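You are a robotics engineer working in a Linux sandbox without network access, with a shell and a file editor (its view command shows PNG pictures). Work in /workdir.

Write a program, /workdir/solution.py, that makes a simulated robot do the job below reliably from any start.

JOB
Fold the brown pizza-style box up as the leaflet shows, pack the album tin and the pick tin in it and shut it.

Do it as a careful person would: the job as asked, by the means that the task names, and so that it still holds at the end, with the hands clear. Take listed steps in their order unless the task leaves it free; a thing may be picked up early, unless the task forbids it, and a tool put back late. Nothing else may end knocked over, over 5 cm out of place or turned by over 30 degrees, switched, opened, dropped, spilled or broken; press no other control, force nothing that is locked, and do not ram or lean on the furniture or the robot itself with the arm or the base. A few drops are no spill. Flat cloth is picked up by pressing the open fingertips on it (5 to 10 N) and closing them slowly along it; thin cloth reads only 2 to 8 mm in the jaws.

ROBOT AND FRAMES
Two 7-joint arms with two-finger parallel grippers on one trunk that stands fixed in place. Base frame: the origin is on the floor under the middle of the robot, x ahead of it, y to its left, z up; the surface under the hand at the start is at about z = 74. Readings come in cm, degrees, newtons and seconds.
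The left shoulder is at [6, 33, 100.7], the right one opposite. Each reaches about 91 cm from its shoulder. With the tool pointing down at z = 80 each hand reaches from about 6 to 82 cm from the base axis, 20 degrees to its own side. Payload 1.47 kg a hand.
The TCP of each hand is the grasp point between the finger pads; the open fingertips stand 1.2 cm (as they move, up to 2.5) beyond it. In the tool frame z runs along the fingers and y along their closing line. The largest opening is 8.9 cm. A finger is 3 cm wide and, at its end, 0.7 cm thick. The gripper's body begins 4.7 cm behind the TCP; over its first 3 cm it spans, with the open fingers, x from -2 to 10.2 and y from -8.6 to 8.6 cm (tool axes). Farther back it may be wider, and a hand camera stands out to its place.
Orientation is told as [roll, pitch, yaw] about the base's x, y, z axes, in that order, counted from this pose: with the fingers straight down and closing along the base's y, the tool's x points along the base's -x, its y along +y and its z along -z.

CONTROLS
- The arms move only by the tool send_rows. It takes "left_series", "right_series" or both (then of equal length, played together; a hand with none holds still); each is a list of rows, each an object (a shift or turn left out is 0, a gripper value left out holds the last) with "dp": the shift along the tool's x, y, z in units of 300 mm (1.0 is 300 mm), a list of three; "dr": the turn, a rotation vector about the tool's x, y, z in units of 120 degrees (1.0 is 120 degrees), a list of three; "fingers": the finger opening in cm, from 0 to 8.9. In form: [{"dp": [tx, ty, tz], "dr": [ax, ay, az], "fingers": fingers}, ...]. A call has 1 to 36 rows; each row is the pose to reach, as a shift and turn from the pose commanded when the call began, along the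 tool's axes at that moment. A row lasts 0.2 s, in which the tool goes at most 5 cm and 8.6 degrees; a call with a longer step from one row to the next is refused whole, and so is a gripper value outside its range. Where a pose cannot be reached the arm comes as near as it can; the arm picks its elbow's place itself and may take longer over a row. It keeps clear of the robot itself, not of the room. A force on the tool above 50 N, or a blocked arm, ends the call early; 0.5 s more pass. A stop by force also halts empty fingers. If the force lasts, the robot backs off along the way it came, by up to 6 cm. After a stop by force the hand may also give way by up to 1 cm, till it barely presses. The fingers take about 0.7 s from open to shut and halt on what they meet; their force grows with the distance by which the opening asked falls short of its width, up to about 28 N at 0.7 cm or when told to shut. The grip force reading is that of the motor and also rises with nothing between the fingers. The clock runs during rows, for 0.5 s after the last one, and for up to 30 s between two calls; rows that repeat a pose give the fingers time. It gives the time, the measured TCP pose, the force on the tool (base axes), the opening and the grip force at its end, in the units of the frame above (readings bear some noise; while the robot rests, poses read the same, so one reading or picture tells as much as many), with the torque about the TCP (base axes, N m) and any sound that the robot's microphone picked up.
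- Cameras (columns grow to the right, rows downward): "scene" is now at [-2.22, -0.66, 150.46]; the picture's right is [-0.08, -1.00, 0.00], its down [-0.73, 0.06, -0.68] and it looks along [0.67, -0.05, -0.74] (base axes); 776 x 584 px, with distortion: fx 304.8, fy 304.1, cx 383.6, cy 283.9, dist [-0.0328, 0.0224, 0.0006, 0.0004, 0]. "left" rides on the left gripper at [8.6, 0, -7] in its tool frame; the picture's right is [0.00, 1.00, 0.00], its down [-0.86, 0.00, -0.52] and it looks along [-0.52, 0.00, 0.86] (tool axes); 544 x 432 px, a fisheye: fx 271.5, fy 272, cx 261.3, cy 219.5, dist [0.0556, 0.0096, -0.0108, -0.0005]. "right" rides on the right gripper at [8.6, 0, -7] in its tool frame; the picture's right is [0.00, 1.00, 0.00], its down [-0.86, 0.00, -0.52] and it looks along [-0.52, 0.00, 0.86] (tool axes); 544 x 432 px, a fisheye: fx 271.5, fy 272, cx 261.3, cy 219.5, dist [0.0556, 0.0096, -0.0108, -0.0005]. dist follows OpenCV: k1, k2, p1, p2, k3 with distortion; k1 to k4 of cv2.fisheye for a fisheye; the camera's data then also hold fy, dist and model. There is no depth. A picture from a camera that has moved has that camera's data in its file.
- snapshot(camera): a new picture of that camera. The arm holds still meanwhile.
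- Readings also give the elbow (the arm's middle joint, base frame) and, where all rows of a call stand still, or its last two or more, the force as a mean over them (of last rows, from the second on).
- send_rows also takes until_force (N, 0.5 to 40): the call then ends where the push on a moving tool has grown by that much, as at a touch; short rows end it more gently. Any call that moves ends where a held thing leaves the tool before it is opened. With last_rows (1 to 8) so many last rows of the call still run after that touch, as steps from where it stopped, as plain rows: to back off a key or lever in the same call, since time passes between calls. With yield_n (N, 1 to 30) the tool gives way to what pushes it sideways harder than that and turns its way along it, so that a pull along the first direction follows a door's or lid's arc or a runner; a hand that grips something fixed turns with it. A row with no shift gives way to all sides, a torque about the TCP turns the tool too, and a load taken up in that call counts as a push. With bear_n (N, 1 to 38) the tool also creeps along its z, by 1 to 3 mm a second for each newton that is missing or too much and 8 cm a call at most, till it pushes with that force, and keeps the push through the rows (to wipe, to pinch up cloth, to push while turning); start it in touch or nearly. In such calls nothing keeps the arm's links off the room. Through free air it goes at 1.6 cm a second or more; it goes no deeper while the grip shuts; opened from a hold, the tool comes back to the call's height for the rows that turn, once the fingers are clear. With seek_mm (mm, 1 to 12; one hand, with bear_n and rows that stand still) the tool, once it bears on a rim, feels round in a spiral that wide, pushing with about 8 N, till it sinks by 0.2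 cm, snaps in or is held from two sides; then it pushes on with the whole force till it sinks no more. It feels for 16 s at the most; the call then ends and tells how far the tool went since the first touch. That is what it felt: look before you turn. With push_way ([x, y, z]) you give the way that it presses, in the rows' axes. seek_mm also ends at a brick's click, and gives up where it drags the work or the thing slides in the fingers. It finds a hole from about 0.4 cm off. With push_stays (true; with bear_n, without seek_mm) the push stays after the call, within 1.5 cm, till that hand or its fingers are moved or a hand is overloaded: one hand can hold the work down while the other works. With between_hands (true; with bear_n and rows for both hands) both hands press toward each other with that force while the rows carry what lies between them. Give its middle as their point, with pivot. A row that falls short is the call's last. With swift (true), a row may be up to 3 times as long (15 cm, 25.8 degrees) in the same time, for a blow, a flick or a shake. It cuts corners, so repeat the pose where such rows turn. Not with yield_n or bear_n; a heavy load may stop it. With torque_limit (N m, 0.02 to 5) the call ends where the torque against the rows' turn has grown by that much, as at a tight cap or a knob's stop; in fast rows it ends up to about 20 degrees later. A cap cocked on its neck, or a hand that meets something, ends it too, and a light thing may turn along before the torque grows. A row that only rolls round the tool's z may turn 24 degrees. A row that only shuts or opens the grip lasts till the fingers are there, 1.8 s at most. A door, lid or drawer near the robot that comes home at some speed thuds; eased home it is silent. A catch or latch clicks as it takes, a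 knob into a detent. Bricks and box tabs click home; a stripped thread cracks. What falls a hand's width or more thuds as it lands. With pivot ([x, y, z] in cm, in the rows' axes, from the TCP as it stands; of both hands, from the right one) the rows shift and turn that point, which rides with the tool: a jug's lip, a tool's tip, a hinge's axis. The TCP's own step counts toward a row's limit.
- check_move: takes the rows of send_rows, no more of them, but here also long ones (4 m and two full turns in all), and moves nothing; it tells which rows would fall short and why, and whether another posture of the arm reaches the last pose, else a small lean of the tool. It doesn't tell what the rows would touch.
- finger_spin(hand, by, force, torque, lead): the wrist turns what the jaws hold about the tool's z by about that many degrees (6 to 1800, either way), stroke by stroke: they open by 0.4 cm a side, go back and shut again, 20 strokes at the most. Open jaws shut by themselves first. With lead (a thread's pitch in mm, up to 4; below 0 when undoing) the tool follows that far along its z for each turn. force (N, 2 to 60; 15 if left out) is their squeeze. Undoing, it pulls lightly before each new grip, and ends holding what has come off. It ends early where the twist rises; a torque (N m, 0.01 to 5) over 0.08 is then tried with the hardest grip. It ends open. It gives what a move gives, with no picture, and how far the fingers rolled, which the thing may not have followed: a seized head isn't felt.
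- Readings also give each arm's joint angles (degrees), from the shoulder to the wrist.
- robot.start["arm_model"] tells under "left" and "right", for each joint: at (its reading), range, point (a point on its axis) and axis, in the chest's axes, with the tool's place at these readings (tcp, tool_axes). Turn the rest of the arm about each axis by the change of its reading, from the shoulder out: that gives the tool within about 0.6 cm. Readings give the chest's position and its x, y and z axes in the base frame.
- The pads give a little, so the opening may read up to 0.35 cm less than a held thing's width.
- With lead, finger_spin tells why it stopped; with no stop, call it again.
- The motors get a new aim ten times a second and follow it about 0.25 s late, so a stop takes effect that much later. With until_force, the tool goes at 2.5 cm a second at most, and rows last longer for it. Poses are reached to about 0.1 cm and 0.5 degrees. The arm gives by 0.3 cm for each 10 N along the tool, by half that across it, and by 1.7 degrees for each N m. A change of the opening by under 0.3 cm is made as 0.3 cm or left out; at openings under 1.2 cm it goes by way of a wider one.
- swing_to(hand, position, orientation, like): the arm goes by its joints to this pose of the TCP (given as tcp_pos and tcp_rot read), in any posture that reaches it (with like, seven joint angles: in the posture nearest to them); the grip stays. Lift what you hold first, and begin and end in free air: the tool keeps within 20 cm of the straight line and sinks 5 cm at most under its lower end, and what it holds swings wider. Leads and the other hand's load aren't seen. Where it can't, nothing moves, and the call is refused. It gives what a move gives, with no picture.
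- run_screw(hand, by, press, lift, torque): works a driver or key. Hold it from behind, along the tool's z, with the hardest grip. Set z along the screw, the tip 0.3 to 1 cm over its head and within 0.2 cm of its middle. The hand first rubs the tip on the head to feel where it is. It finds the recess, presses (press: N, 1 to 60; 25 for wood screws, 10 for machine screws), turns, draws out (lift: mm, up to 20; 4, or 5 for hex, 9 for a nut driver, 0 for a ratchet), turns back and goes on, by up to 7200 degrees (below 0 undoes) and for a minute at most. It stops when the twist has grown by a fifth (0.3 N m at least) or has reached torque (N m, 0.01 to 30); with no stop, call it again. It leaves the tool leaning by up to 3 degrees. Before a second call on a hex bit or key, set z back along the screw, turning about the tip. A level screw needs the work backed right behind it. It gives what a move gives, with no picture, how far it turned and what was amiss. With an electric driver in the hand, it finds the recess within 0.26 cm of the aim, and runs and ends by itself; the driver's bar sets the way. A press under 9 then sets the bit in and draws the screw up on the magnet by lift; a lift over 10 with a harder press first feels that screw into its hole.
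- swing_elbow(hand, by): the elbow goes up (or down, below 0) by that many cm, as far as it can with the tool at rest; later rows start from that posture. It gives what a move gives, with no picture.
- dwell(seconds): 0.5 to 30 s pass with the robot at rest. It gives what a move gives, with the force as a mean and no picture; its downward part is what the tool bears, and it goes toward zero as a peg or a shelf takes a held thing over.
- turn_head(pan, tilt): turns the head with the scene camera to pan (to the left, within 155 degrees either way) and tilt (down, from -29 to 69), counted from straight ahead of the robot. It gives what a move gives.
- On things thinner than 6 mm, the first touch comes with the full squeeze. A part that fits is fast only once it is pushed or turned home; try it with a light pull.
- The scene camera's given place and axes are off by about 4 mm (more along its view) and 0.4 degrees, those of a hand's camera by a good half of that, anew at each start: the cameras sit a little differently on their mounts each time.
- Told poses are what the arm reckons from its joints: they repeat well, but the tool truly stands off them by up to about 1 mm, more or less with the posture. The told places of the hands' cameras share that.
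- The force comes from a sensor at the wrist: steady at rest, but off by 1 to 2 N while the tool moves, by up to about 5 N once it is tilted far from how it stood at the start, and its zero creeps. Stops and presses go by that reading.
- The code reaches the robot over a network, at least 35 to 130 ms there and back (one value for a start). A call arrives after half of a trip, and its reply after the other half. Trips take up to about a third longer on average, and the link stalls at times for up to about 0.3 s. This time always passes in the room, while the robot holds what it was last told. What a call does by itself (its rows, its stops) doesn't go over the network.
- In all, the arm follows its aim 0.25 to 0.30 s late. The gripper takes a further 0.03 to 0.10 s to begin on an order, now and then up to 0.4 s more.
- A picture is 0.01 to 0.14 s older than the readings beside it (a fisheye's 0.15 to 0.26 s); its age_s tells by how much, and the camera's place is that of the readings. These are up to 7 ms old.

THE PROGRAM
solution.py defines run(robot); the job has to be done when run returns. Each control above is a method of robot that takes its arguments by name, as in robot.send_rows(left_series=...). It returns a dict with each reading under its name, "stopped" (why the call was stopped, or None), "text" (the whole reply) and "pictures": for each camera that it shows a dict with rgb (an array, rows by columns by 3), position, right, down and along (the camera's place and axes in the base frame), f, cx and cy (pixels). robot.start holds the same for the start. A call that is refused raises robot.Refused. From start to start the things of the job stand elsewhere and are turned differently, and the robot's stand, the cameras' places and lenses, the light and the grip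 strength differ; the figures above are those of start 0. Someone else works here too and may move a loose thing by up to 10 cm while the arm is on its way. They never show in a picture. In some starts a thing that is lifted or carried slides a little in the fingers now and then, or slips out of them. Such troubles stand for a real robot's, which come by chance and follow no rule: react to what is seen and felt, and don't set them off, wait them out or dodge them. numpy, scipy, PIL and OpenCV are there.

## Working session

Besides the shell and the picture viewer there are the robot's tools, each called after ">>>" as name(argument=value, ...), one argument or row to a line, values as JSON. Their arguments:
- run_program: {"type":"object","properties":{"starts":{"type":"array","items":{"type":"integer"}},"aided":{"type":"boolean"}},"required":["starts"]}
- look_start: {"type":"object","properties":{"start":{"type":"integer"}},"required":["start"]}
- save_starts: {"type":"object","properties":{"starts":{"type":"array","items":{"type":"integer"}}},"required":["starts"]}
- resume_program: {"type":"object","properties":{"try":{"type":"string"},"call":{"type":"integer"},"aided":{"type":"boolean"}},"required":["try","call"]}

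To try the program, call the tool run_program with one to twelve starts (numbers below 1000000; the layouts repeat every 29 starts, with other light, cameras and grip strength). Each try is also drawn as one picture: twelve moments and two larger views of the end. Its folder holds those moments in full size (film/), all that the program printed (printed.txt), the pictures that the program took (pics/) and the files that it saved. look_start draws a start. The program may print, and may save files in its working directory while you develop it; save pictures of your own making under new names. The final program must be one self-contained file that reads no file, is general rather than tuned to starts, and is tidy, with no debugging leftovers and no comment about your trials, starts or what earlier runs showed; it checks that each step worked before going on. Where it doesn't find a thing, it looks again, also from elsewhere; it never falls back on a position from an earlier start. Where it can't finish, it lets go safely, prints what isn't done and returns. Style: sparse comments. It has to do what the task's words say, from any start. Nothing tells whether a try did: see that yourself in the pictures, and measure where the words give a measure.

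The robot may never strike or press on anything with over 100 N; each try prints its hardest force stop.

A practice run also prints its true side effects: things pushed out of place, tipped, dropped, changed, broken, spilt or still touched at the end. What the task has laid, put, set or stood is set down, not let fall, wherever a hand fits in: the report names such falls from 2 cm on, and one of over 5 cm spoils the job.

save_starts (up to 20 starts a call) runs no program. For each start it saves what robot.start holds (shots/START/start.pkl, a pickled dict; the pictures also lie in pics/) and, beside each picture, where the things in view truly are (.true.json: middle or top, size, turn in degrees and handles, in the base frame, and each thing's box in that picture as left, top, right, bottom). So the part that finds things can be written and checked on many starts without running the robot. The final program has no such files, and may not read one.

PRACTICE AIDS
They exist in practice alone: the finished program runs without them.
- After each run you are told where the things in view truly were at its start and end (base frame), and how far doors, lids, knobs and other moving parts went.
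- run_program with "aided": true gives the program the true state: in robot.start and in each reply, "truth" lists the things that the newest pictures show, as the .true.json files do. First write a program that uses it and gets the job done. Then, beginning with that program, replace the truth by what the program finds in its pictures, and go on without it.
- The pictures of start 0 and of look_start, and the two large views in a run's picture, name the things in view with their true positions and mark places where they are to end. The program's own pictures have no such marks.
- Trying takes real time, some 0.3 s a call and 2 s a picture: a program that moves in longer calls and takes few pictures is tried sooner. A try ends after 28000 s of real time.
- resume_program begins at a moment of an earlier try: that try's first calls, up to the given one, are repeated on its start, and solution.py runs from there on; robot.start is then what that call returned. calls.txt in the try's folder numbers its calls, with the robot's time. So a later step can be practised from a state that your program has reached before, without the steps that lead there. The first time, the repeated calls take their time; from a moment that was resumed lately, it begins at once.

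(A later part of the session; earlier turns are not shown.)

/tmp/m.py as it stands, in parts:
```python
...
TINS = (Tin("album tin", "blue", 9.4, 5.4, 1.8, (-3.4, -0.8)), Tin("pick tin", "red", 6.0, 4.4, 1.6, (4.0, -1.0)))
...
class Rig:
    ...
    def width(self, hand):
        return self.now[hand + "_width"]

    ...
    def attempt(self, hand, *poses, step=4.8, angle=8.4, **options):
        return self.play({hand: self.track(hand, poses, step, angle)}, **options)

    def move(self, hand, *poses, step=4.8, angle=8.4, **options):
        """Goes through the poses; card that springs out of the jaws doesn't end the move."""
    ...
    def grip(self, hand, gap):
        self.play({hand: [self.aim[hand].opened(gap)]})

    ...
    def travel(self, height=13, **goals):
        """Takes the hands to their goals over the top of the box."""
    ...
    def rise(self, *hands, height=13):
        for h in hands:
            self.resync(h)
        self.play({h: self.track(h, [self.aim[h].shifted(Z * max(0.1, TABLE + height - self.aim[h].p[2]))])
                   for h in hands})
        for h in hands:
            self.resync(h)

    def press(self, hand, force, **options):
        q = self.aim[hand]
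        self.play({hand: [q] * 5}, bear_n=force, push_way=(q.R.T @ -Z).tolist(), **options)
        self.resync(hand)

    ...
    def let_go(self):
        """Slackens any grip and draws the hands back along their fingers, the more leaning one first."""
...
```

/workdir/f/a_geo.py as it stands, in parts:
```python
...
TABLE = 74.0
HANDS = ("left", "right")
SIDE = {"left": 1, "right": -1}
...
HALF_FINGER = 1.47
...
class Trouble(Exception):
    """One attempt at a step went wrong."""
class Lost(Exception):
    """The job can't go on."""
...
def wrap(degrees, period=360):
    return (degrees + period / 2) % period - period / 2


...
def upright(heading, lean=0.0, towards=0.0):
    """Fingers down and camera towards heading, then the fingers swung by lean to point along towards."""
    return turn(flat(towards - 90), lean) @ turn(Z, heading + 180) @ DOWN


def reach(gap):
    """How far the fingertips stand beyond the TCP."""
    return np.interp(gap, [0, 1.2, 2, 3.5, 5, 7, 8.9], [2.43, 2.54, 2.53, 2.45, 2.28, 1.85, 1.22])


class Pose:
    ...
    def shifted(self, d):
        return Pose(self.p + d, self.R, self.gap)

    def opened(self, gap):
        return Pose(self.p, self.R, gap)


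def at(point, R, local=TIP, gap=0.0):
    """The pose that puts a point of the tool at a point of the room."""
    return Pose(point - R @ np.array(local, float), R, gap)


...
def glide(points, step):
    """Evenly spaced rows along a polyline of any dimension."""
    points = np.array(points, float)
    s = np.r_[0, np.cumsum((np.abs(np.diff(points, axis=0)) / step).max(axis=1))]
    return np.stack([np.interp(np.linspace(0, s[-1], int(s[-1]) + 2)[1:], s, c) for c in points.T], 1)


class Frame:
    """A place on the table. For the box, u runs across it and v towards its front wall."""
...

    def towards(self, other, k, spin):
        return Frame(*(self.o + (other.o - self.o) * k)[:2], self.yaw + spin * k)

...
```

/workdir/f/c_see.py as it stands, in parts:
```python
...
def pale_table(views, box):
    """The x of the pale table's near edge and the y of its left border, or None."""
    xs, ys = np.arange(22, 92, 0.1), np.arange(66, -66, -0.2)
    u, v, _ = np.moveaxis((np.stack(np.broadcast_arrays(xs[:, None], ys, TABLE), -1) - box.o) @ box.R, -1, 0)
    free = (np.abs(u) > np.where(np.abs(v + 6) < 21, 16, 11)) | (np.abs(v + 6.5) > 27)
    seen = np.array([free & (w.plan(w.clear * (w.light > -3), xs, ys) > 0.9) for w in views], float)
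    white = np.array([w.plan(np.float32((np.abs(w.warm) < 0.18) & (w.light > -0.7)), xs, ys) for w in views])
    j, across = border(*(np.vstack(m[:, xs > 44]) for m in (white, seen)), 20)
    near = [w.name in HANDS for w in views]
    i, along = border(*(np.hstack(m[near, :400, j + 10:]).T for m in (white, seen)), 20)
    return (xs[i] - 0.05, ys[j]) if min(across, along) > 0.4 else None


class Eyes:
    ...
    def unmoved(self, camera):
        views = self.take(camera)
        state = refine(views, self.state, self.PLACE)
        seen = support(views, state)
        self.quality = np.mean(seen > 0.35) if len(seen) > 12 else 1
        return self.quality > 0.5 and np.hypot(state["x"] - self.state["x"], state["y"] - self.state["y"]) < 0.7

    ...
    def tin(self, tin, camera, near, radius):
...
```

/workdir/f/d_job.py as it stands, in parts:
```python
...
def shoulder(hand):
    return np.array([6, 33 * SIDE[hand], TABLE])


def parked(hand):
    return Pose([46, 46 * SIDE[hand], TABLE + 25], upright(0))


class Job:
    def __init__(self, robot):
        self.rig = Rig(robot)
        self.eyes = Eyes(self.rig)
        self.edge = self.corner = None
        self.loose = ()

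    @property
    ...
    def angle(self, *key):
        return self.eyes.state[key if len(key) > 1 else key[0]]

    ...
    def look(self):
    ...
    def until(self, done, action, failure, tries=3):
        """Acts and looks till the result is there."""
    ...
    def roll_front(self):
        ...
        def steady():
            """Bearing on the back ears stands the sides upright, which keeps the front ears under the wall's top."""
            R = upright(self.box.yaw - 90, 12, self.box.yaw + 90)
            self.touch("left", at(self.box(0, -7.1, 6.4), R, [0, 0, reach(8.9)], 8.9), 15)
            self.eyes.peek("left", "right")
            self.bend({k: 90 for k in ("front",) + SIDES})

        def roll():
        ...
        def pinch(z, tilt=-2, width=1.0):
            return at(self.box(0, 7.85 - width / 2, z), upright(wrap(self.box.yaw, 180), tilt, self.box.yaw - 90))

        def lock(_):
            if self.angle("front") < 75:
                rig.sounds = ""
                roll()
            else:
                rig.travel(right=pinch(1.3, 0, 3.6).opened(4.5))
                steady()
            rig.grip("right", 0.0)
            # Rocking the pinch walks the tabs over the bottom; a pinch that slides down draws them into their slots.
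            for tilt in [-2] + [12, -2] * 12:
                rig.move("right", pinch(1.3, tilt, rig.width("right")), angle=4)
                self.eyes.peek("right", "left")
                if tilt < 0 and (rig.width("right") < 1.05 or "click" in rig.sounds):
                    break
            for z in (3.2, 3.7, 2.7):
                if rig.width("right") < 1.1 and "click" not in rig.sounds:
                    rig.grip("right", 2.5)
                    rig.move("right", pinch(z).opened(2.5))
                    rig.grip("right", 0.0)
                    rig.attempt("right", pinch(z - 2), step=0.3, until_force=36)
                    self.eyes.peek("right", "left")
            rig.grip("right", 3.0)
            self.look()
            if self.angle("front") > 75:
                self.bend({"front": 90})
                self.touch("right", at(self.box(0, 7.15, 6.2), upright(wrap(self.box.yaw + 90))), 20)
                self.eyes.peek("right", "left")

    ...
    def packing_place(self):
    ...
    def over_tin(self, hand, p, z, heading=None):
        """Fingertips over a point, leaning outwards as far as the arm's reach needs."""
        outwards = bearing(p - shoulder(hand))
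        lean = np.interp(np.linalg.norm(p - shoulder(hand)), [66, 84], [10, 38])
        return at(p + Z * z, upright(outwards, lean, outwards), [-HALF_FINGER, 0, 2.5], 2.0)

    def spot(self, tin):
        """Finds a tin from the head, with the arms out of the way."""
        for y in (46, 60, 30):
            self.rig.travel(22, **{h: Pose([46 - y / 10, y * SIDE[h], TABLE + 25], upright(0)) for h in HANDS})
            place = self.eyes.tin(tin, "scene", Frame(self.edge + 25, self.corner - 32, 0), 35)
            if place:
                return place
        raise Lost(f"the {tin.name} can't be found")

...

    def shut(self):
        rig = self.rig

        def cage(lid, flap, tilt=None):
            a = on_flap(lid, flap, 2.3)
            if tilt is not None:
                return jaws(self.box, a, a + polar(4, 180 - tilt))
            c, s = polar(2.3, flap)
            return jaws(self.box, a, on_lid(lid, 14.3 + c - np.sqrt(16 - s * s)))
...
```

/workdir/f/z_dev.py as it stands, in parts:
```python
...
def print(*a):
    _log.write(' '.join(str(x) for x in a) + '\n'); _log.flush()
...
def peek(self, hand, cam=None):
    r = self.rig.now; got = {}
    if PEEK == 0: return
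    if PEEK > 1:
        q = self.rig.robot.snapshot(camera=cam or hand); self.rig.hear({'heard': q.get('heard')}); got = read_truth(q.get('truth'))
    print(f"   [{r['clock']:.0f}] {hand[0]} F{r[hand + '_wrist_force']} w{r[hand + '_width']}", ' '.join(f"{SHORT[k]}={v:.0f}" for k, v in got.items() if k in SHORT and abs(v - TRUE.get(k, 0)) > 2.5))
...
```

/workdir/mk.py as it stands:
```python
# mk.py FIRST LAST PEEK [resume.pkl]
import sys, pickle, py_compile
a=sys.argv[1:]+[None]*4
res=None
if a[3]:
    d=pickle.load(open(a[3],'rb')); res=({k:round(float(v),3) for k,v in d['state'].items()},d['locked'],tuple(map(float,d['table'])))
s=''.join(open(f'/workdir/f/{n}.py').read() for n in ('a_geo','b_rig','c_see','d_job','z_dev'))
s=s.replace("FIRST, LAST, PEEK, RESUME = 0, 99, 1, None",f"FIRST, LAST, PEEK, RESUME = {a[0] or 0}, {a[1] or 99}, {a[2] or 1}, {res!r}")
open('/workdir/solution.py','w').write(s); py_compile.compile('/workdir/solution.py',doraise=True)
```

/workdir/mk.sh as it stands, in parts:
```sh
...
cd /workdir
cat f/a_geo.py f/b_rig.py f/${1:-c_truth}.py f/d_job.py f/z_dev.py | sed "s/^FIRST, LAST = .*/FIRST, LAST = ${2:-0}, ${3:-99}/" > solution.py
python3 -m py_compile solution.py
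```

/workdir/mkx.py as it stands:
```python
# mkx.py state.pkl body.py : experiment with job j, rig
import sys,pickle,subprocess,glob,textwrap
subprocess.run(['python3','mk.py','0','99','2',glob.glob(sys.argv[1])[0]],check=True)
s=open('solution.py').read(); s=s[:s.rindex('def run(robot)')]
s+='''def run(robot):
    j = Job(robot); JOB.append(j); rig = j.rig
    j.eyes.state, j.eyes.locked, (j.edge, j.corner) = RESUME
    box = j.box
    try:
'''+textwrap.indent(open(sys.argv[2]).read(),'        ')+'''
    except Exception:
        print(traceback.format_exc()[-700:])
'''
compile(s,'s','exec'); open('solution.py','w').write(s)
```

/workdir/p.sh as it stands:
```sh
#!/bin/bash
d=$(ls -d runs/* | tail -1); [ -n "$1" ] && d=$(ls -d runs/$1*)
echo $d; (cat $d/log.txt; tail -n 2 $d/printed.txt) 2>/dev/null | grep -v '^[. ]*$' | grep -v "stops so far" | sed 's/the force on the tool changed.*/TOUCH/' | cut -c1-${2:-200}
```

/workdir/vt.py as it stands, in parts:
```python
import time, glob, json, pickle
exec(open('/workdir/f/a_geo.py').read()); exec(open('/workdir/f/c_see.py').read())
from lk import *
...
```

```bash
cd /workdir; sed -n '/STEP 3/,/STEP 4/p' runs/054_start76/log.txt | cut -c1-170; grep -n "cal5\|cal[0-9]" runs/054_start*/log.txt | cut -c1-220; cat kin.py | head -60; grep -n "left the tool" runs/050_start72/log.txt | tail -3; sed -n '/STEP 8/,/STEP 10/p' runs/050_start72/log.txt | cut -c1-150
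```

```text
[158] STEP 3 fold the ears in
   [179] r F[-0.2, -0.7, -0.2] w0.0 
   [196] r F[-0.6, -0.5, 0.0] w0.0 
[205] look14 q0.96 46.7 -16.4 176.5 [-0.02  0.11 -0.11] s+=75(75) e++=83(85) s-=75(75) e-+=79(81) 
   [226] l F[0.9, 0.2, -0.1] w0.0 
the left hand can't get to its place; looking again
[240] look16 q0.95 46.8 -16.6 177.1 [ 0.05  0.04 -0.08] e+-=96(96) e--=1(1) 
   [265] l F[0.1, 0.2, -0.1] w0.0 
[274] look18 q0.95 46.8 -16.6 177.1 [ 0.03  0.03 -0.04] e--=98(1) 
[274] STEP 4 raise the front wall
runs/054_start117/log.txt:9:[50] cal6 [-0.03  0.07  0.16] [ 0.13 -0.1   0.18 -0.05 -0.    0.12] [-0.02 -0.01  0.47 -0.06 -0.07  0.17] table 40.05000000000026 9.399999999999196
runs/054_start76/log.txt:9:[60] cal6 [-0.04 -0.02 -0.09] [-0.   -0.06 -0.01 -0.12 -0.11  0.02] [ 0.18  0.07  0.21 -0.03 -0.11  0.07] table 40.05000000000026 8.99999999999919
runs/054_start79/log.txt:8:[55] cal6 [-0.01  0.02 -0.05] [ 0.16  0.1  -0.04  0.04 -0.11 -0.  ] [ 0.2  -0.17  0.06 -0.1  -0.1  -0.19] table 39.95000000000026 18.999999999999332
runs/054_start84/log.txt:8:[54] cal6 [-0.14 -0.16 -0.23] [ 0.09  0.02  0.35  0.06 -0.31  0.21] [ 0.35  0.1  -0.12  0.03 -0.15 -0.11] table 40.15000000000026 19.799999999999343
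runs/054_start85/log.txt:8:[36] cal5 [0.08 0.01 0.13] [ 0.04  0.06  0.13 -0.02 -0.03  0.07] [ 0.26 -0.   -0.18  0.    0.06 -0.12] table 40.15000000000026 14.59999999999927
runs/054_start86/log.txt:9:[46] cal6 [-0.09  0.05 -0.  ] [ 0.21  0.11  0.46  0.07  0.01 -0.02] [ 0.08  0.08  0.03  0.03 -0.06  0.  ] table 40.15000000000026 8.99999999999919
import numpy as np, pickle
from scipy.spatial.transform import Rotation
class Arm:
    def __init__(s, model, chest=(0,0,100.7)):
        s.at=np.array(model['at']); s.lim=np.array(model['range']); s.pt=np.array(model['point'])+chest; s.ax=np.array(model['axis']); s.ax/=np.linalg.norm(s.ax,axis=1)[:,None]
        s.tcp=np.array(model['tcp'])+chest; s.R=np.array(model['tool_axes']).T
    def fk(s,q):
        R=np.eye(3); t=np.zeros(3); P=[];A=[]
        for i in range(7):
            P.append(R@s.pt[i]+t); A.append(R@s.ax[i])
            Q=Rotation.from_rotvec(s.ax[i]*np.radians(q[i]-s.at[i])).as_matrix()
            t=t+R@(s.pt[i]-Q@s.pt[i]); R=R@Q
        return R@s.tcp+t,R@s.R,np.array(P),np.array(A)
    def ik(s,p,R,q0,rest=None,n=100):
        q=np.array(q0,float)
        for it in range(n):
            pp,RR,P,A=s.fk(q)
            e=np.r_[p-pp,20*Rotation.from_matrix(R@RR.T).as_rotvec()]
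            J=np.vstack([np.cross(A,pp-P).T,20*A.T])
            Ji=J.T@np.linalg.inv(J@J.T+1.0*np.eye(6))
            d=Ji@e
            if rest is not None and it<n-10: d+=(np.eye(7)-Ji@J)@np.radians(np.array(rest)-q)*np.array([1,1,1,1,1,1,1])*.1
            d*=min(1,.3/max(abs(d).max(),1e-9))
            q=np.clip(q+np.degrees(d),s.lim[:,0],s.lim[:,1])
        return q,np.linalg.norm(e)
st=pickle.load(open('/workdir/shots/0/start.pkl','rb'))
ARMS={h:Arm(st['arm_model'][h]) for h in ('left','right')}
40:   [352] STOP stopped in row 2 (right hand): the held thing left the tool; the commanded pose is now the measured one
70:   [601] STOP stopped in row 15 (left hand): the held thing left the tool; the commanded pose is now the measured one
98:   [733] STOP stopped in row 2 (left hand): the held thing left the tool; the commanded pose is now the measured one
[552] STEP 8 pack the album tin
[569] look38 q0.93 50.7 -0.1 -0.1 [-0.12 -0.01 -0.12] flap=54(48) 
   [574] tin39 album tin scene [82.53 13.76 -1.  ] [80.7 13.2 74.9  0. ]
   [578] tin40 album tin left [80.43 13.22  1.  ] [80.7 13.2 74.9  0. ]
   [589] tin41 album tin left [67.5  13.22 -2.  ] [67.7 13.2 74.9 -2. ]
   [592] tin42 album tin left [67.5  13.22 -2.  ] [67.7 13.2 74.9 -2. ]
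   [601] STOP stopped in row 15 (left hand): the held thing left the tool; the commanded pose is now the measured one
the album tin was lost on the way; looking again
[609] look43 q0.91 50.7 -0.1 -0.2 [-0.1  -0.01 -0.21]  
   [613] tin44 album tin scene [ 68.31   2.36 107.  ] [ 67.    2.   74.9 -74. ]
   [618] tin45 album tin left [ 66.75   2.06 106.  ] [ 67.    2.   74.9 -74. ]
   [622] tin46 album tin left [ 66.75   2.06 106.  ] [ 67.    2.   74.9 -74. ]
   [635] STOP stopped in row 5 (left hand): the force on the tool changed by as much as was asked; the commanded pose now li
   [638] tin48 album tin left [47.12 -0.6  89.  ] [ 47.4  -0.9  75.2 -90. ]
[643] look49 q0.92 50.7 -0.1 -0.2 [-0.13  0.01 -0.16]  
[643] STEP 9 pack the pick tin
   [648] tin50 pick tin scene [84.33 -7.6  98.  ] [ 82.7  -7.7  74.8 -82. ]
   [652] tin51 pick tin right [82.65 -7.72 97.  ] [ 82.7  -7.7  74.8 -82. ]
   [664] tin52 pick tin right [ 67.55 -10.12 102.  ] [ 67.7 -10.1  74.8 -80. ]
   [669] tin53 pick tin right [ 67.73 -10.12 102.  ] [ 67.7 -10.1  74.8 -80. ]
   [682] STOP stopped in row 5 (right hand): the force on the tool changed by as much as was asked; the commanded pose now l
   [685] tin55 pick tin right [54.67 -0.87 89.  ] [ 54.7  -1.1  75.1 -90. ]
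[690] look56 q0.92 50.7 -0.1 -0.1 [-0.1  -0.01 -0.15]  
[690] STEP 10 shut the lid
```

```bash
cd /workdir; mkdir -p bak/f054; cp f/*.py bak/f054/; python3 - <<'E'
s=open('f/d_job.py').read()
a=s.index("    def spot(self, tin):"); b=s.index("    def shut(self):")
new='''    def peer(self, hand, tin, point):
        q = self.over_tin(hand, point, tin.height)
        self.rig.travel(20, **{hand: q.shifted(-12 * q.R[:, 2]).opened(8.9)})
        return self.eyes.tin(tin, hand, Frame(*point[:2], 0), 13)

    def spot(self, tin):
        """Finds a tin from the head, with the arms out of the way, or else from above: the box may hide it."""
        for u, v in ((14, 0), (0, 0), (18, -16), (18, 16), (30, 4), (30, -24), (26, 26)):
            self.rig.travel(22, **{h: parked(h) for h in HANDS})
            point = self.box(u, v)
            place = (self.eyes.tin(tin, "scene", Frame(self.edge + 25, self.corner - 32, 0), 35)
                     or self.peer(nearer_hand(point), tin, point))
            if place:
                return place
        raise Lost(f"the {tin.name} can't be found")

    def approach(self, hand, tin, point):
        """Brings a hand's camera before a tin and follows it till it lies where it was last seen."""
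        for _ in range(4):
            place = self.peer(hand, tin, point)
            if place is None:
                break
            if np.linalg.norm(place.o - point) < 3:
                return place
            point = place.o
        raise Trouble(f"the {tin.name} isn't where it was")

    def pull(self, hand, tin, place, goal):
        """Draws a tin along under a fingertip."""
        rig = self.rig
        rig.move(hand, self.over_tin(hand, place.o, 6.5))
        rig.attempt(hand, self.over_tin(hand, place.o, tin.height), step=0.5, until_force=4)
        rig.press(hand, 4)
        q = rig.aim[hand]
        z = (q.p + q.R @ [-HALF_FINGER, 0, 2.5])[2] - TABLE
        rig.attempt(hand, *[self.over_tin(hand, p, z) for p in glide([place.o, goal], 1.0)],
                    bear_n=4, push_way=(q.R.T @ -Z).tolist())
        rig.rise(hand)
        return self.approach(hand, tin, goal)

    def inside(self, place):
        u, v, _ = np.abs(self.box.local(place.o))
        return u < 9.2 and v < 7.7

    def draw_near(self, hand, tin, place):
        """Gets a tin within reach of the upright hand, with room for the fingers beside it."""
        box = self.box
        for _ in range(3):
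            if self.inside(place):
                goal = box(*tin.berth)
                ready = np.linalg.norm(place.o - goal) < 0.8
            else:
                y = min(SIDE[hand] * np.clip(SIDE[hand] * place.o[1], 10, 33), self.corner - 6)
                goal = np.array([box.o[0] + 16.7, y, TABLE])
                ready = np.linalg.norm(place.o - shoulder(hand)) < 69 and box.local(place.o)[0] > 15
            if ready:
                break
            place = self.pull(hand, tin, place, goal)
        return place

    def holds(self, hand, tin):
        return abs(self.rig.width(hand) - tin.width) < 0.5

    def pick_up(self, hand, tin, place):
        rig, inside = self.rig, self.inside(place)
        q = astride(tin, place(0, 0, 0.3 + 0.3 * inside), wrap(place.yaw, 180)).opened(tin.width + 2.4 - inside)
        rig.travel(**{hand: q.shifted(Z * 7)})
        seen = self.eyes.tin(tin, hand, place, 6)
        if seen is None or np.linalg.norm(seen.o - place.o) > 0.8:
            raise Trouble(f"the {tin.name} isn't where it was")
        rig.move(hand, q.shifted(Z * 2.5))
        rig.move(hand, q, step=0.5, until_force=6)
        rig.grip(hand, 0.0)
        if not self.holds(hand, tin):
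            raise Trouble(f"the {tin.name} isn't in the fingers")

    def set_down(self, hand, tin, q):
        rig = self.rig
        rig.move(hand, q.shifted(Z * 1.3), step=2)
        if self.holds(hand, tin):
            rig.attempt(hand, q.shifted(-Z * 0.2), step=0.3, until_force=3)
        if not self.holds(hand, tin):
            raise Trouble(f"the {tin.name} slipped out of the fingers")
        rig.grip(hand, tin.width + 1)
        rig.rise(hand, height=16)

    def pack(self, tin):
        rig, packed = self.rig, []

        def fetch(_):
            self.packing_place()
            box, found = self.box, self.spot(tin).o
            hand, berth = nearer_hand(found), box(*tin.berth)
            place = self.draw_near(hand, tin, self.approach(hand, tin, found))
            self.pick_up(hand, tin, place)
            start = rig.aim[hand]
            end = astride(tin, berth + Z * 0.3, box.yaw + np.copysign(90, wrap(place.yaw, 180)))
            way = [start.shifted(Z * 6.4)] + [Pose(box(16, 0, 9), end.R)] * (not self.inside(place))
            if rig.attempt(hand, *way, end.shifted(Z * 6.4), step=3):
                raise Trouble(f"the {tin.name} was lost on the way")
            if not self.eyes.unmoved(hand):
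                rig.move(hand, *way[::-1], step=3)
                self.set_down(hand, tin, start)
                raise Trouble("the box isn't where it was")
            self.set_down(hand, tin, end)
            seen = self.eyes.tin(tin, hand, Frame(*berth[:2], 0), 6)
            if seen and np.linalg.norm(seen.o - berth) < 1.5:
                packed.append(tin)

        self.until(lambda: packed, fetch, f"the {tin.name} doesn't get into the box", 6)

'''
s=s[:a]+new+s[b:]
s=s.replace('''def parked(hand):
    return Pose([46, 46 * SIDE[hand], TABLE + 25], upright(0))
''','''def parked(hand):
    return Pose([42, 46 * SIDE[hand], TABLE + 25], upright(0))


def nearer_hand(point):
    return "left" if point[1] > -4 else "right"


def astride(tin, point, heading):
    return at(point, upright(heading), [0, 0, reach(tin.width)])
''')
a=s.index("        def lock(_):"); b=s.index('            rig.grip("right", 3.0)\n            self.look()')
s=s[:a]+'''        def rock():
            """Rocking the pinch walks the tabs over the bottom."""
            for tilt in [-2] + [12, -2] * 12:
                rig.move("right", pinch(1.3, tilt, rig.width("right")), angle=4)
                self.eyes.peek("right", "left")
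                if tilt < 0 and (rig.width("right") < 1.05 or "click" in rig.sounds):
                    return

        def stroke(z):
            """A pinch that slides down the wall draws the tabs into their slots."""
            rig.grip("right", 2.5)
            rig.move("right", pinch(z).opened(2.5))
            rig.grip("right", 0.0)
            rig.attempt("right", pinch(z - 2), step=0.3, until_force=36)
            self.eyes.peek("right", "left")

        def lock(_):
            if self.angle("front") < 75:
                rig.sounds = ""
                roll()
            else:
                rig.travel(right=pinch(1.3, 0, 3.6).opened(4.5))
                steady()
            rig.grip("right", 0.0)
            for n, z in enumerate((3.2, 3.7, 2.7, 3.7, 3.2, 3.7)):
                if n == 0 or rig.width("right") > 1.05 and "click" not in rig.sounds:
                    rock()
                if "click" in rig.sounds or rig.width("right") > 1.1:
                    break
                stroke(z)
'''+s[b:]
open('f/d_job.py','w').write(s)
s=open('f/a_geo.py').read()
s=s.replace('''    def towards(self, other''','''    def local(self, point):
        return (point - self.o) @ self.R

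    def towards(self, other''')
open('f/a_geo.py','w').write(s)
s=open('f/c_see.py').read()
s=s.replace("np.moveaxis((np.stack(np.broadcast_arrays(xs[:, None], ys, TABLE), -1) - box.o) @ box.R, -1, 0)","np.moveaxis(box.local(np.stack(np.broadcast_arrays(xs[:, None], ys, TABLE), -1)), -1, 0)")
open('f/c_see.py','w').write(s)
E
python3 smoke.py; sed -n 20,22p runs/054_start85/calls.txt; python3 mk.py 8 99 1 runs/054_start85/042_look.pkl
```

```text
ok 275 calls 496 s
ok 291 calls 521 s
20 27.5 s dwell
21 27.5 s snapshot
22 27.6 s snapshot
```

```bash
cd /workdir; sed -i 's/        rig.move(hand, q.shifted(Z \* 1.3), step=2)/        rig.attempt(hand, q.shifted(Z * 1.3), step=2)/' f/d_job.py; python3 mk.py 8 99 1 runs/054_start85/042_look.pkl; grep -n "Z \* 1.3" solution.py
```

```text
1115:        rig.attempt(hand, q.shifted(Z * 1.3), step=2)
```

>>> resume_program(
  try="054_start85",
  call=350,
  aided=true,
)

```text
start 85: the program ran to its end; ended at 779 s after 111 calls; force stops 0; side effects: none; picture: runs/055_start85/film.png
truly, at the start (base frame, cm): brown pizza-style box middle [57.1, -9.1, 74.1], turned -12.0 degrees; album tin middle [79.3, -11.1, 74.9], turned -37.0 degrees; brown pizza-style box inside top [57.1, -8.9, 74.3], turned -12.0 degrees; pick tin middle [77.8, -31.6, 74.8], turned -29.0 degrees; brown pizza-style box left back ear middle [47.7, 3.4, 74.1], turned to 0.0 degrees (shut 90.0, open 0.0); brown pizza-style box left lid wing middle [50.9, 13.2, 74.1], turned to 0.0 degrees (shut 90.0, open 0.0); brown pizza-style box left side middle [45.5, -6.6, 74.1], turned to -0.0 degrees (shut 90.0, open 0.0); brown pizza-style box back wall middle [59.3, 1.0, 74.1], turned to 0.0 degrees (shut 90.0, open 0.0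); brown pizza-style box lid middle [61.4, 10.6, 74.1], turned to 0.0 degrees (shut 90.0, open 0.0); brown pizza-style box left front ear middle [43.3, -16.6, 74.1], turned to -0.0 degrees (shut 90.0, open 0.0); brown pizza-style box lid flap middle [63.3, 19.7, 74.1], turned to -0.0 degrees (shut 90.0, open 0.0); brown pizza-style box front wall middle [54.9, -19.2, 74.1], turned to -0.0 degrees (shut 90.0, open 0.0); brown pizza-style box right back ear middle [70.8, -1.6, 74.1], turned to 0.0 degrees (shut 90.0, open 0.0); brown pizza-style box right lid wing middle [71.9, 8.6, 74.1], turned to 0.0 degrees (shut 90.0, open 0.0); brown pizza-style box inner wall middle [53.6, -25.0, 74.1], turned to 0.0 degrees (shut 90.0, open 0.0); brown pizza-style box wall top middle [54.2, -22.1, 74.1], turned to 0.0 degrees (shut 90.0, open 0.0)
truly, at the end (base frame, cm): brown pizza-style box middle [50.4, 0.4, 74.1], turned -180.0 degrees; brown pizza-style box wall top middle [50.4, 7.8, 79.5], turned to 90.5 degrees (shut 90.0, open 0.0); brown pizza-style box lid flap middle [50.4, 6.9, 77.1], turned to 86.7 degrees (shut 90.0, open 0.0); brown pizza-style box front wall middle [50.4, 8.1, 76.8], turned to 89.5 degrees (shut 90.0, open 0.0); brown pizza-style box inner wall middle [50.4, 7.4, 76.8], turned to 88.7 degrees (shut 90.0, open 0.0); brown pizza-style box lid middle [50.4, -0.3, 79.4], turned to 93.0 degrees (shut 90.0, open 0.0); brown pizza-style box left front ear middle [56.6, 7.8, 76.8], turned to 89.6 degrees (shut 90.0, open 0.0); brown pizza-style box left lid wing middle [59.0, 0.0, 77.3], turned to 93.0 degrees (shut 90.0, open 0.0); brown pizza-style box right lid wing middle [41.8, 0.0, 77.3], turned to 94.1 degrees (shut 90.0, open 0.0); brown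 pizza-style box back wall middle [50.4, -7.4, 76.8], turned to 87.7 degrees (shut 90.0, open 0.0); brown pizza-style box left side middle [59.5, 0.4, 76.8], turned to 90.5 degrees (shut 90.0, open 0.0); brown pizza-style box right side middle [41.3, 0.4, 76.8], turned to 91.1 degrees (shut 90.0, open 0.0); brown pizza-style box left back ear middle [56.6, -6.9, 76.8], turned to 89.5 degrees (shut 90.0, open 0.0); mallet stick middle [75.8, 22.6, 75.9], turned -90.0 degrees; mallet stick middle [75.8, 27.5, 75.9], turned -90.0 degrees; mallet head middle [64.3, 37.5, 75.1], turned 90.0 degrees
truly, parts that move: brown pizza-style box left back ear turns from 90 (shut) to 0 (open) degrees: 0 at the start, -2.8 to 163.9 on the way, 89.5 at the end; brown pizza-style box left lid wing turns from 90 (shut) to 0 (open) degrees: 0 at the start, 0 to 159.7 on the way, 93 at the end; brown pizza-style box left side turns from 90 (shut) to 0 (open) degrees: -0 at the start, -0 to 135.9 on the way, 90.5 at the end; brown pizza-style box back wall turns from 90 (shut) to 0 (open) degrees: 0 at the start, -0.6 to 90.6 on the way, 87.7 at the end; brown pizza-style box lid turns from 90 (shut) to 0 (open) degrees: 0 at the start, -0.2 to 93 on the way, 93 at the end; brown pizza-style box left front ear turns from 90 (shut) to 0 (open) degrees: -0 at the start, -2.8 to 147 on the way, 89.6 at the end; brown pizza-style box lid flap turns from 90 (shut) to 0 (open) degrees: -0 at the start, -0 to 106.3 on the way, 86.7 at the end; brown pizza-style box front wall turns from 90 (shut) to 0 (open) degrees: -0 at the start, -0 to 90.4 on the way, 89.5 at the end
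```

```bash
cd /workdir; ./p.sh 055 150 | head -50; cat runs/055_start85/calls.txt | sed -n 1,70p | tr '\n' ';' | sed 's/ s send_rows//g'
```

```text
runs/055_start85
[621] look1 q0.86 50.6 0.0 -0.5 [ 0.23  0.03 -0.49] front=90(90) top=90(90) inner=90(89) back=38(38) flap=56(49) s+=90(91) e++=90(90) e+-=94 w+=94(93)
[621] STEP 8 pack the album tin
   [626] tin2 album tin scene None [ 63.3  -0.2  74.9 -91. ]
   [631] tin3 album tin left [63.25 -0.15 88.  ] [ 63.3  -0.2  74.9 -91. ]
   [634] tin4 album tin left [63.13 -0.27 89.  ] [ 63.3  -0.2  74.9 -91. ]
   [646] tin5 album tin left [67.33  8.6  98.  ] [ 67.3   8.6  74.9 -83. ]
   [651] tin6 album tin left [67.21  8.72 97.  ] [ 67.3   8.6  74.9 -83. ]
   [663] STOP stopped in row 5 (left hand): TOUCH
   [666] tin8 album tin left [47.23 -0.56 90.  ] [ 47.2  -0.8  75.2 -91. ]
[671] look9 q0.88 50.6 0.0 -0.3 [ 0.17  0.03 -0.32] e+-=93(95) e--=91(92) 
[671] STEP 9 pack the pick tin
   [676] tin10 pick tin scene [ 78.05 -30.96 151.  ] [ 77.8 -31.6  74.8 -29. ]
   [680] tin11 pick tin right [ 77.81 -31.44 152.  ] [ 77.8 -31.6  74.8 -29. ]
   [693] tin12 pick tin right [ 67.03 -31.44 150.  ] [ 67.1 -31.5  74.8 -30. ]
   [696] tin13 pick tin right [ 67.03 -31.44 150.  ] [ 67.1 -31.5  74.8 -30. ]
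   [710] STOP stopped in row 5 (right hand): TOUCH
   [714] tin15 pick tin right [54.44 -0.87 90.  ] [ 54.5  -1.   75.1 -90. ]
[721] look16 q0.87 50.5 0.0 -0.3 [ 0.15  0.03 -0.32]  
[721] STEP 10 shut the lid
   [740] r F[0.7, -1.2, 0.4] w0.0 
   [748] l F[0.3, 0.9, 1.5] w4.0 
   [754] l F[0.1, 1.2, 1.1] w4.03 
   [754] l F[1.0, 2.1, 1.1] w4.03 
   [756] l F[0.2, 4.4, 2.7] w4.09 
   [756] l F[0.7, 5.2, 2.7] w4.12 
   [758] l F[-0.6, 6.0, 3.7] w4.23 
   [759] l F[1.2, 5.1, 2.7] w4.2 
   [760] l F[0.8, 3.5, 0.6] w4.09 
   [761] l F[0.5, -1.5, 1.7] w4.03 
   [762] l F[-0.1, -0.3, 1.0] w4.0 
   [763] l F[0.4, -0.8, 0.7] w4.0 
   [765] l F[0.2, 0.9, 1.9] w4.0 
   [766] l F[-0.3, -0.7, 2.7] w4.0 
[779] look18 q0.93 50.5 0.4 -0.1 [ 0.08 -0.03 -0.12] back=88(88) lid=91(93) flap=90(87) e+-=93(90) 
DONE
1 1.4;2 5.2 s swing_to;3 8.8 s swing_to;4 9.9 s dwell;5 9.9 s snapshot;6 11.3 s dwell;7 11.3 s snapshot;8 11.4 s snapshot;9 11.5 s snapshot;10 12.6;11 14.5;12 15.5 s dwell;13 15.6 s snapshot;14 15.7 s snapshot;15 18.3;16 19.7;17 23.5;18 24.4;19 26.4;20 27.5 s dwell;21 27.5 s snapshot;22 27.6 s snapshot;23 28.9;24 30.1;25 31.2 s dwell;26 31.2 s snapshot;27 31.3 s snapshot;28 34.8;29 35.8 s dwell;30 35.9 s snapshot;31 36.0 s snapshot;32 39.6;33 42.6;34 43.6 s dwell;35 43.7 s snapshot;36 44.9;37 46.5;38 48.5;39 49.2;40 53.4;41 58.5;42 64.1 s dwell;43 66.1;44 67.1;45 68.4;46 70.8;47 71.8 s dwell;48 71.9 s snapshot;49 71.9 s snapshot;50 75.1;51 78.6;52 79.6 s dwell;53 79.7 s snapshot;54 80.7;55 81.9;56 89.3;57 90.5;58 91.5;59 94.4;60 95.2;61 98.2;62 99.2 s dwell;63 99.2 s snapshot;64 99.3 s snapshot;65 101.7;66 103.7;67 104.7 s dwell;68 104.8 s snapshot;69 106.1;70 107.7;
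```

```bash
cd /workdir; awk '$2>655 && $2<668' runs/055_start85/calls.txt | tr '\n' ';'; cat > x.py <<'E'
tin = TINS[0]
rig.aim['left'].gap = 0.0
for u, v in ((0, 2), (7.8, 0), (10.3, 0)):
    print('DROP at', u, v)
    rig.move('left', rig.aim['left'].shifted(j.box.u*(u+3.4) + j.box.v*v))
    rig.grip('left', tin.width+1.5)
    rig.let_go()
    j.look()
    j.pack(tin)
    if u > 10: break
    j.pick_up('left', tin, j.approach('left', tin, j.box(*tin.berth)))
    rig.move('left', rig.aim['left'].shifted(Z*6.1))
E
python3 mkx.py 'runs/055_start85/001_look.pkl' x.py
```

```text
378 655.8 s send_rows;379 659.0 s send_rows;380 660.1 s dwell;381 660.1 s snapshot;382 661.4 s send_rows;383 663.0 s send_rows;384 664.0 s send_rows;385 665.1 s send_rows;386 666.2 s dwell;387 666.3 s snapshot;388 667.1 s send_rows;
```

>>> resume_program(
  try="055_start85",
  call=381,
  aided=true,
)

```text
start 85: the program ran to its end; ended at 864 s after 160 calls; force stops 0; side effects: album tin was dropped, not set down; album tin was let fall 5 cm into its place; picture: runs/056_start85/film.png
truly, at the start (base frame, cm): brown pizza-style box middle [57.1, -9.1, 74.1], turned -12.0 degrees; album tin middle [79.3, -11.1, 74.9], turned -37.0 degrees; brown pizza-style box inside top [57.1, -8.9, 74.3], turned -12.0 degrees; pick tin middle [77.8, -31.6, 74.8], turned -29.0 degrees; brown pizza-style box left back ear middle [47.7, 3.4, 74.1], turned to 0.0 degrees (shut 90.0, open 0.0); brown pizza-style box left lid wing middle [50.9, 13.2, 74.1], turned to 0.0 degrees (shut 90.0, open 0.0); brown pizza-style box left side middle [45.5, -6.6, 74.1], turned to -0.0 degrees (shut 90.0, open 0.0); brown pizza-style box back wall middle [59.3, 1.0, 74.1], turned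 to 0.0 degrees (shut 90.0, open 0.0); brown pizza-style box lid middle [61.4, 10.6, 74.1], turned to 0.0 degrees (shut 90.0, open 0.0); brown pizza-style box left front ear middle [43.3, -16.6, 74.1], turned to -0.0 degrees (shut 90.0, open 0.0); brown pizza-style box lid flap middle [63.3, 19.7, 74.1], turned to -0.0 degrees (shut 90.0, open 0.0); brown pizza-style box front wall middle [54.9, -19.2, 74.1], turned to -0.0 degrees (shut 90.0, open 0.0); brown pizza-style box right back ear middle [70.8, -1.6, 74.1], turned to 0.0 degrees (shut 90.0, open 0.0); brown pizza-style box right lid wing middle [71.9, 8.6, 74.1], turned to 0.0 degrees (shut 90.0, open 0.0); brown pizza-style box inner wall middle [53.6, -25.0, 74.1], turned to 0.0 degrees (shut 90.0, open 0.0); brown pizza-style box wall top middle [54.2, -22.1, 74.1], turned to 0.0 degrees (shut 90.0, open 0.0)
truly, at the end (base frame, cm): brown pizza-style box middle [50.4, 0.0, 74.1], turned 180.0 degrees; album tin middle [47.2, -0.9, 75.2], turned -90.0 degrees; brown pizza-style box inside top [50.4, -0.2, 74.3], turned 180.0 degrees; pick tin middle [77.8, -31.6, 74.8], turned -29.0 degrees; brown pizza-style box lid flap middle [50.4, -23.4, 88.2], turned to 49.1 degrees (shut 90.0, open 0.0); brown pizza-style box lid middle [50.4, -17.6, 81.7], turned to -0.3 degrees (shut 90.0, open 0.0); brown pizza-style box left lid wing middle [59.0, -16.6, 83.5], turned to 93.3 degrees (shut 90.0, open 0.0); brown pizza-style box right lid wing middle [41.9, -16.6, 83.5], turned to 94.5 degrees (shut 90.0, open 0.0); brown pizza-style box wall top middle [50.4, 7.4, 79.5], turned to 90.3 degrees (shut 90.0, open 0.0); brown pizza-style box front wall middle [50.4, 7.7, 76.8], turned to 89.5 degrees (shut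 90.0, open 0.0); brown pizza-style box inner wall middle [50.4, 7.0, 76.8], turned to 88.9 degrees (shut 90.0, open 0.0); brown pizza-style box left front ear middle [56.6, 7.3, 76.8], turned to 89.6 degrees (shut 90.0, open 0.0); brown pizza-style box back wall middle [50.4, -9.8, 75.8], turned to 37.4 degrees (shut 90.0, open 0.0); brown pizza-style box left side middle [59.6, 0.0, 76.8], turned to 90.5 degrees (shut 90.0, open 0.0); brown pizza-style box right side middle [41.3, 0.0, 76.8], turned to 91.2 degrees (shut 90.0, open 0.0); brown pizza-style box right back ear middle [44.3, -7.2, 76.7], turned to 92.1 degrees (shut 90.0, open 0.0)
truly, parts that move: brown pizza-style box left back ear turns from 90 (shut) to 0 (open) degrees: 0 at the start, 0 to 95.1 on the way, 95.1 at the end; brown pizza-style box left lid wing turns from 90 (shut) to 0 (open) degrees: 0 at the start, 0 to 93.3 on the way, 93.3 at the end; brown pizza-style box left side turns from 90 (shut) to 0 (open) degrees: -0 at the start, -0 to 90.6 on the way, 90.5 at the end; brown pizza-style box back wall turns from 90 (shut) to 0 (open) degrees: 0 at the start, 0 to 37.6 on the way, 37.4 at the end; brown pizza-style box lid turns from 90 (shut) to 0 (open) degrees: 0 at the start, -0.3 to 0 on the way, -0.3 at the end; brown pizza-style box left front ear turns from 90 (shut) to 0 (open) degrees: -0 at the start, -0 to 89.6 on the way, 89.6 at the end; brown pizza-style box lid flap turns from 90 (shut) to 0 (open) degrees: -0 at the start, -0 to 49.1 on the way, 49.1 at the end; brown pizza-style box front wall turns from 90 (shut) to 0 (open) degrees: -0 at the start, -0 to 89.5 on the way, 89.5 at the end
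```

```bash
cd /workdir; ./p.sh 056 150 | head -70
```

```text
runs/056_start85
DROP at 0 2
[669] look1 q0.89 50.5 0.0 -0.4 [ 0.14  0.   -0.38] front=90(90) top=90(90) inner=90(89) back=38(38) flap=56(49) s+=90(91) e++=90(90) e+-=95(95) w+=93
   [674] tin2 album tin scene [50.87  1.86 96.  ] [ 50.6   1.3  75.2 -86. ]
   [678] tin3 album tin left [50.57  1.26 95.  ] [ 50.6   1.3  75.2 -86. ]
   [683] STOP stopped in row 10 (left hand): TOUCH
   [690] tin4 album tin left [47.01 -0.72 88.  ] [ 47.1  -0.7  75.2 -90. ]
   [695] tin5 album tin left [47.19 -0.84 90.  ] [ 47.1  -0.7  75.2 -90. ]
   [701] STOP stopped in row 4 (left hand): the held thing left the tool; the commanded pose is now the measured one
the album tin was lost on the way; looking again
[708] look6 q0.86 50.6 -0.0 -0.4 [ 0.15 -0.02 -0.4 ] e--=92(92) 
   [712] tin7 album tin scene [47.39 -0.36 93.  ] [ 47.2  -0.8  75.2 -89. ]
   [716] tin8 album tin left [47.15 -0.84 92.  ] [ 47.2  -0.8  75.2 -89. ]
   [720] tin9 album tin left [47.27 -0.84 91.  ] [ 47.2  -0.8  75.2 -89. ]
   [729] STOP stopped in row 4 (left hand): TOUCH
   [732] tin11 album tin left [47.27 -0.61 90.  ] [ 47.2  -0.8  75.2 -91. ]
[738] look12 q0.85 50.6 0.0 -0.4 [ 0.15  0.   -0.42] e-+=90(90) 
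   [741] tin13 album tin left [47.15 -0.77 88.  ] [ 47.2  -0.8  75.2 -91. ]
   [747] tin14 album tin left [47.33 -1.01 90.  ] [ 47.2  -0.8  75.2 -91. ]
DROP at 7.8 0
[762] look15 q0.85 50.5 -0.0 -0.3 [ 0.12 -0.01 -0.35]  
   [766] tin16 album tin scene [53.09 -0.18 86.  ] [ 52.9  -0.7  75.2 -93. ]
   [773] tin17 album tin left [52.79 -0.66 87.  ] [ 52.9  -0.7  75.2 -93. ]
   [777] STOP stopped in row 10 (left hand): TOUCH
   [784] tin18 album tin left [47.29 -0.61 82.  ] [ 47.3  -0.6  75.2 -98. ]
   [789] tin19 album tin left [47.47 -0.85 83.  ] [ 47.3  -0.6  75.2 -98. ]
   [796] conf20 True q0.61
   [799] STOP stopped in row 5 (left hand): TOUCH
   [802] tin21 album tin left [47.41 -0.97 90.  ] [ 47.2  -0.8  75.2 -90. ]
[807] look22 q0.86 50.5 -0.0 -0.4 [ 0.14 -0.02 -0.38]  
   [811] tin23 album tin left [47.13 -0.8  91.  ] [ 47.2  -0.8  75.2 -90. ]
   [814] tin24 album tin left [47.13 -0.68 90.  ] [ 47.2  -0.8  75.2 -90. ]
DROP at 10.3 0
[829] look25 q0.85 50.5 -0.0 -0.3 [ 0.12 -0.01 -0.34]  
   [833] tin26 album tin scene [67.19  0.96 89.  ] [ 66.6   0.3  74.9 -97. ]
   [838] tin27 album tin left [66.59  0.36 82.  ] [ 66.6   0.3  74.9 -97. ]
   [843] tin28 album tin left [66.77  0.36 83.  ] [ 66.6   0.3  74.9 -97. ]
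   [852] conf29 True q0.61
   [855] STOP stopped in row 5 (left hand): TOUCH
   [858] tin30 album tin left [47.42 -0.97 89.  ] [ 47.2  -0.9  75.2 -90. ]
[864] look31 q0.86 50.5 -0.0 -0.4 [ 0.15 -0.01 -0.43]  
```

```bash
cd /workdir; cat > x.py <<'E'
tin = TINS[0]
rig.aim['left'].gap = 0.0
rig.move('left', rig.aim['left'].shifted(j.box.u*20))
rig.grip('left', tin.width+1.5)
rig.let_go()
j.look()
j.pack(tin)
E
python3 mkx.py 'runs/055_start85/001_look.pkl' x.py
```

```text
(no output)
```

>>> resume_program(
  try="055_start85",
  call=381,
  aided=false,
)

```text
start 85: the program ran to its end; ended at 715 s after 42 calls; force stops 0; side effects: none; picture: runs/057_start85/film.png
truly, at the start (base frame, cm): brown pizza-style box middle [57.1, -9.1, 74.1], turned -12.0 degrees; album tin middle [79.3, -11.1, 74.9], turned -37.0 degrees; brown pizza-style box inside top [57.1, -8.9, 74.3], turned -12.0 degrees; pick tin middle [77.8, -31.6, 74.8], turned -29.0 degrees; brown pizza-style box left back ear middle [47.7, 3.4, 74.1], turned to 0.0 degrees (shut 90.0, open 0.0); brown pizza-style box left lid wing middle [50.9, 13.2, 74.1], turned to 0.0 degrees (shut 90.0, open 0.0); brown pizza-style box left side middle [45.5, -6.6, 74.1], turned to -0.0 degrees (shut 90.0, open 0.0); brown pizza-style box back wall middle [59.3, 1.0, 74.1], turned to 0.0 degrees (shut 90.0, open 0.0); brown pizza-style box lid middle [61.4, 10.6, 74.1], turned to 0.0 degrees (shut 90.0, open 0.0); brown pizza-style box left front ear middle [43.3, -16.6, 74.1], turned to -0.0 degrees (shut 90.0, open 0.0); brown pizza-style box lid flap middle [63.3, 19.7, 74.1], turned to -0.0 degrees (shut 90.0, open 0.0); brown pizza-style box front wall middle [54.9, -19.2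, 74.1], turned to -0.0 degrees (shut 90.0, open 0.0); brown pizza-style box right back ear middle [70.8, -1.6, 74.1], turned to 0.0 degrees (shut 90.0, open 0.0); brown pizza-style box right lid wing middle [71.9, 8.6, 74.1], turned to 0.0 degrees (shut 90.0, open 0.0); brown pizza-style box inner wall middle [53.6, -25.0, 74.1], turned to 0.0 degrees (shut 90.0, open 0.0); brown pizza-style box wall top middle [54.2, -22.1, 74.1], turned to 0.0 degrees (shut 90.0, open 0.0)
truly, at the end (base frame, cm): brown pizza-style box middle [50.4, 0.0, 74.1], turned 180.0 degrees; album tin middle [47.1, -0.6, 75.2], turned -90.0 degrees; brown pizza-style box inside top [50.4, -0.1, 74.3], turned 180.0 degrees; pick tin middle [77.8, -31.6, 74.8], turned -29.0 degrees; brown pizza-style box lid flap middle [50.4, -23.3, 88.3], turned to 49.1 degrees (shut 90.0, open 0.0); brown pizza-style box lid middle [50.4, -17.5, 81.7], turned to -0.1 degrees (shut 90.0, open 0.0); brown pizza-style box left lid wing middle [59.0, -16.6, 83.5], turned to 93.3 degrees (shut 90.0, open 0.0); brown pizza-style box right lid wing middle [41.9, -16.5, 83.5], turned to 94.5 degrees (shut 90.0, open 0.0); brown pizza-style box wall top middle [50.5, 7.4, 79.5], turned to 90.3 degrees (shut 90.0, open 0.0); brown pizza-style box front wall middle [50.5, 7.7, 76.8], turned to 89.5 degrees (shut 90.0, open 0.0); brown pizza-style box inner wall middle [50.5, 7.0, 76.8], turned to 88.9 degrees (shut 90.0, open 0.0); brown pizza-style box left front ear middle [56.6, 7.4, 76.8], turned to 89.6 degrees (shut 90.0, open 0.0); brown pizza-style box back wall middle [50.4, -9.7, 75.8], turned to 37.6 degrees (shut 90.0, open 0.0); brown pizza-style box left side middle [59.6, 0.0, 76.8], turned to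 90.6 degrees (shut 90.0, open 0.0); brown pizza-style box right side middle [41.4, 0.1, 76.8], turned to 91.2 degrees (shut 90.0, open 0.0); brown pizza-style box right back ear middle [44.3, -7.2, 76.7], turned to 92.1 degrees (shut 90.0, open 0.0)
truly, parts that move: brown pizza-style box left back ear turns from 90 (shut) to 0 (open) degrees: 0 at the start, 0 to 95.1 on the way, 95.1 at the end; brown pizza-style box left lid wing turns from 90 (shut) to 0 (open) degrees: 0 at the start, 0 to 93.3 on the way, 93.3 at the end; brown pizza-style box left side turns from 90 (shut) to 0 (open) degrees: -0 at the start, -0 to 90.6 on the way, 90.6 at the end; brown pizza-style box back wall turns from 90 (shut) to 0 (open) degrees: 0 at the start, 0 to 37.6 on the way, 37.6 at the end; brown pizza-style box lid turns from 90 (shut) to 0 (open) degrees: 0 at the start, -0.1 to 0 on the way, -0.1 at the end; brown pizza-style box left front ear turns from 90 (shut) to 0 (open) degrees: -0 at the start, -0 to 89.6 on the way, 89.6 at the end; brown pizza-style box lid flap turns from 90 (shut) to 0 (open) degrees: -0 at the start, -0 to 49.1 on the way, 49.1 at the end; brown pizza-style box front wall turns from 90 (shut) to 0 (open) degrees: -0 at the start, -0 to 89.5 on the way, 89.5 at the end
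```

```bash
cd /workdir; ./p.sh 057 150 | head -30
```

```text
runs/057_start85
[670] look1 q0.87 50.5 0.0 -0.4  front=90 top=90 inner=90 back=37 flap=54 s+=90 e++=90 e+-=94 w+=93 s-=90 e-+=90 e--=92 w-=96 
   [674] tin2 album tin scene [67.43 -0.42 93.  ] []
   [678] tin3 album tin left [67.55 -1.14 93.  ] []
   [691] tin4 album tin left [ 67.04   8.3  100.  ] []
   [695] tin5 album tin left [ 67.04   8.3  100.  ] []
   [706] STOP stopped in row 5 (left hand): TOUCH
   [709] tin7 album tin left [47.23 -0.52 90.  ] []
[714] look8 q0.87 50.5 0.0 -0.4   
```

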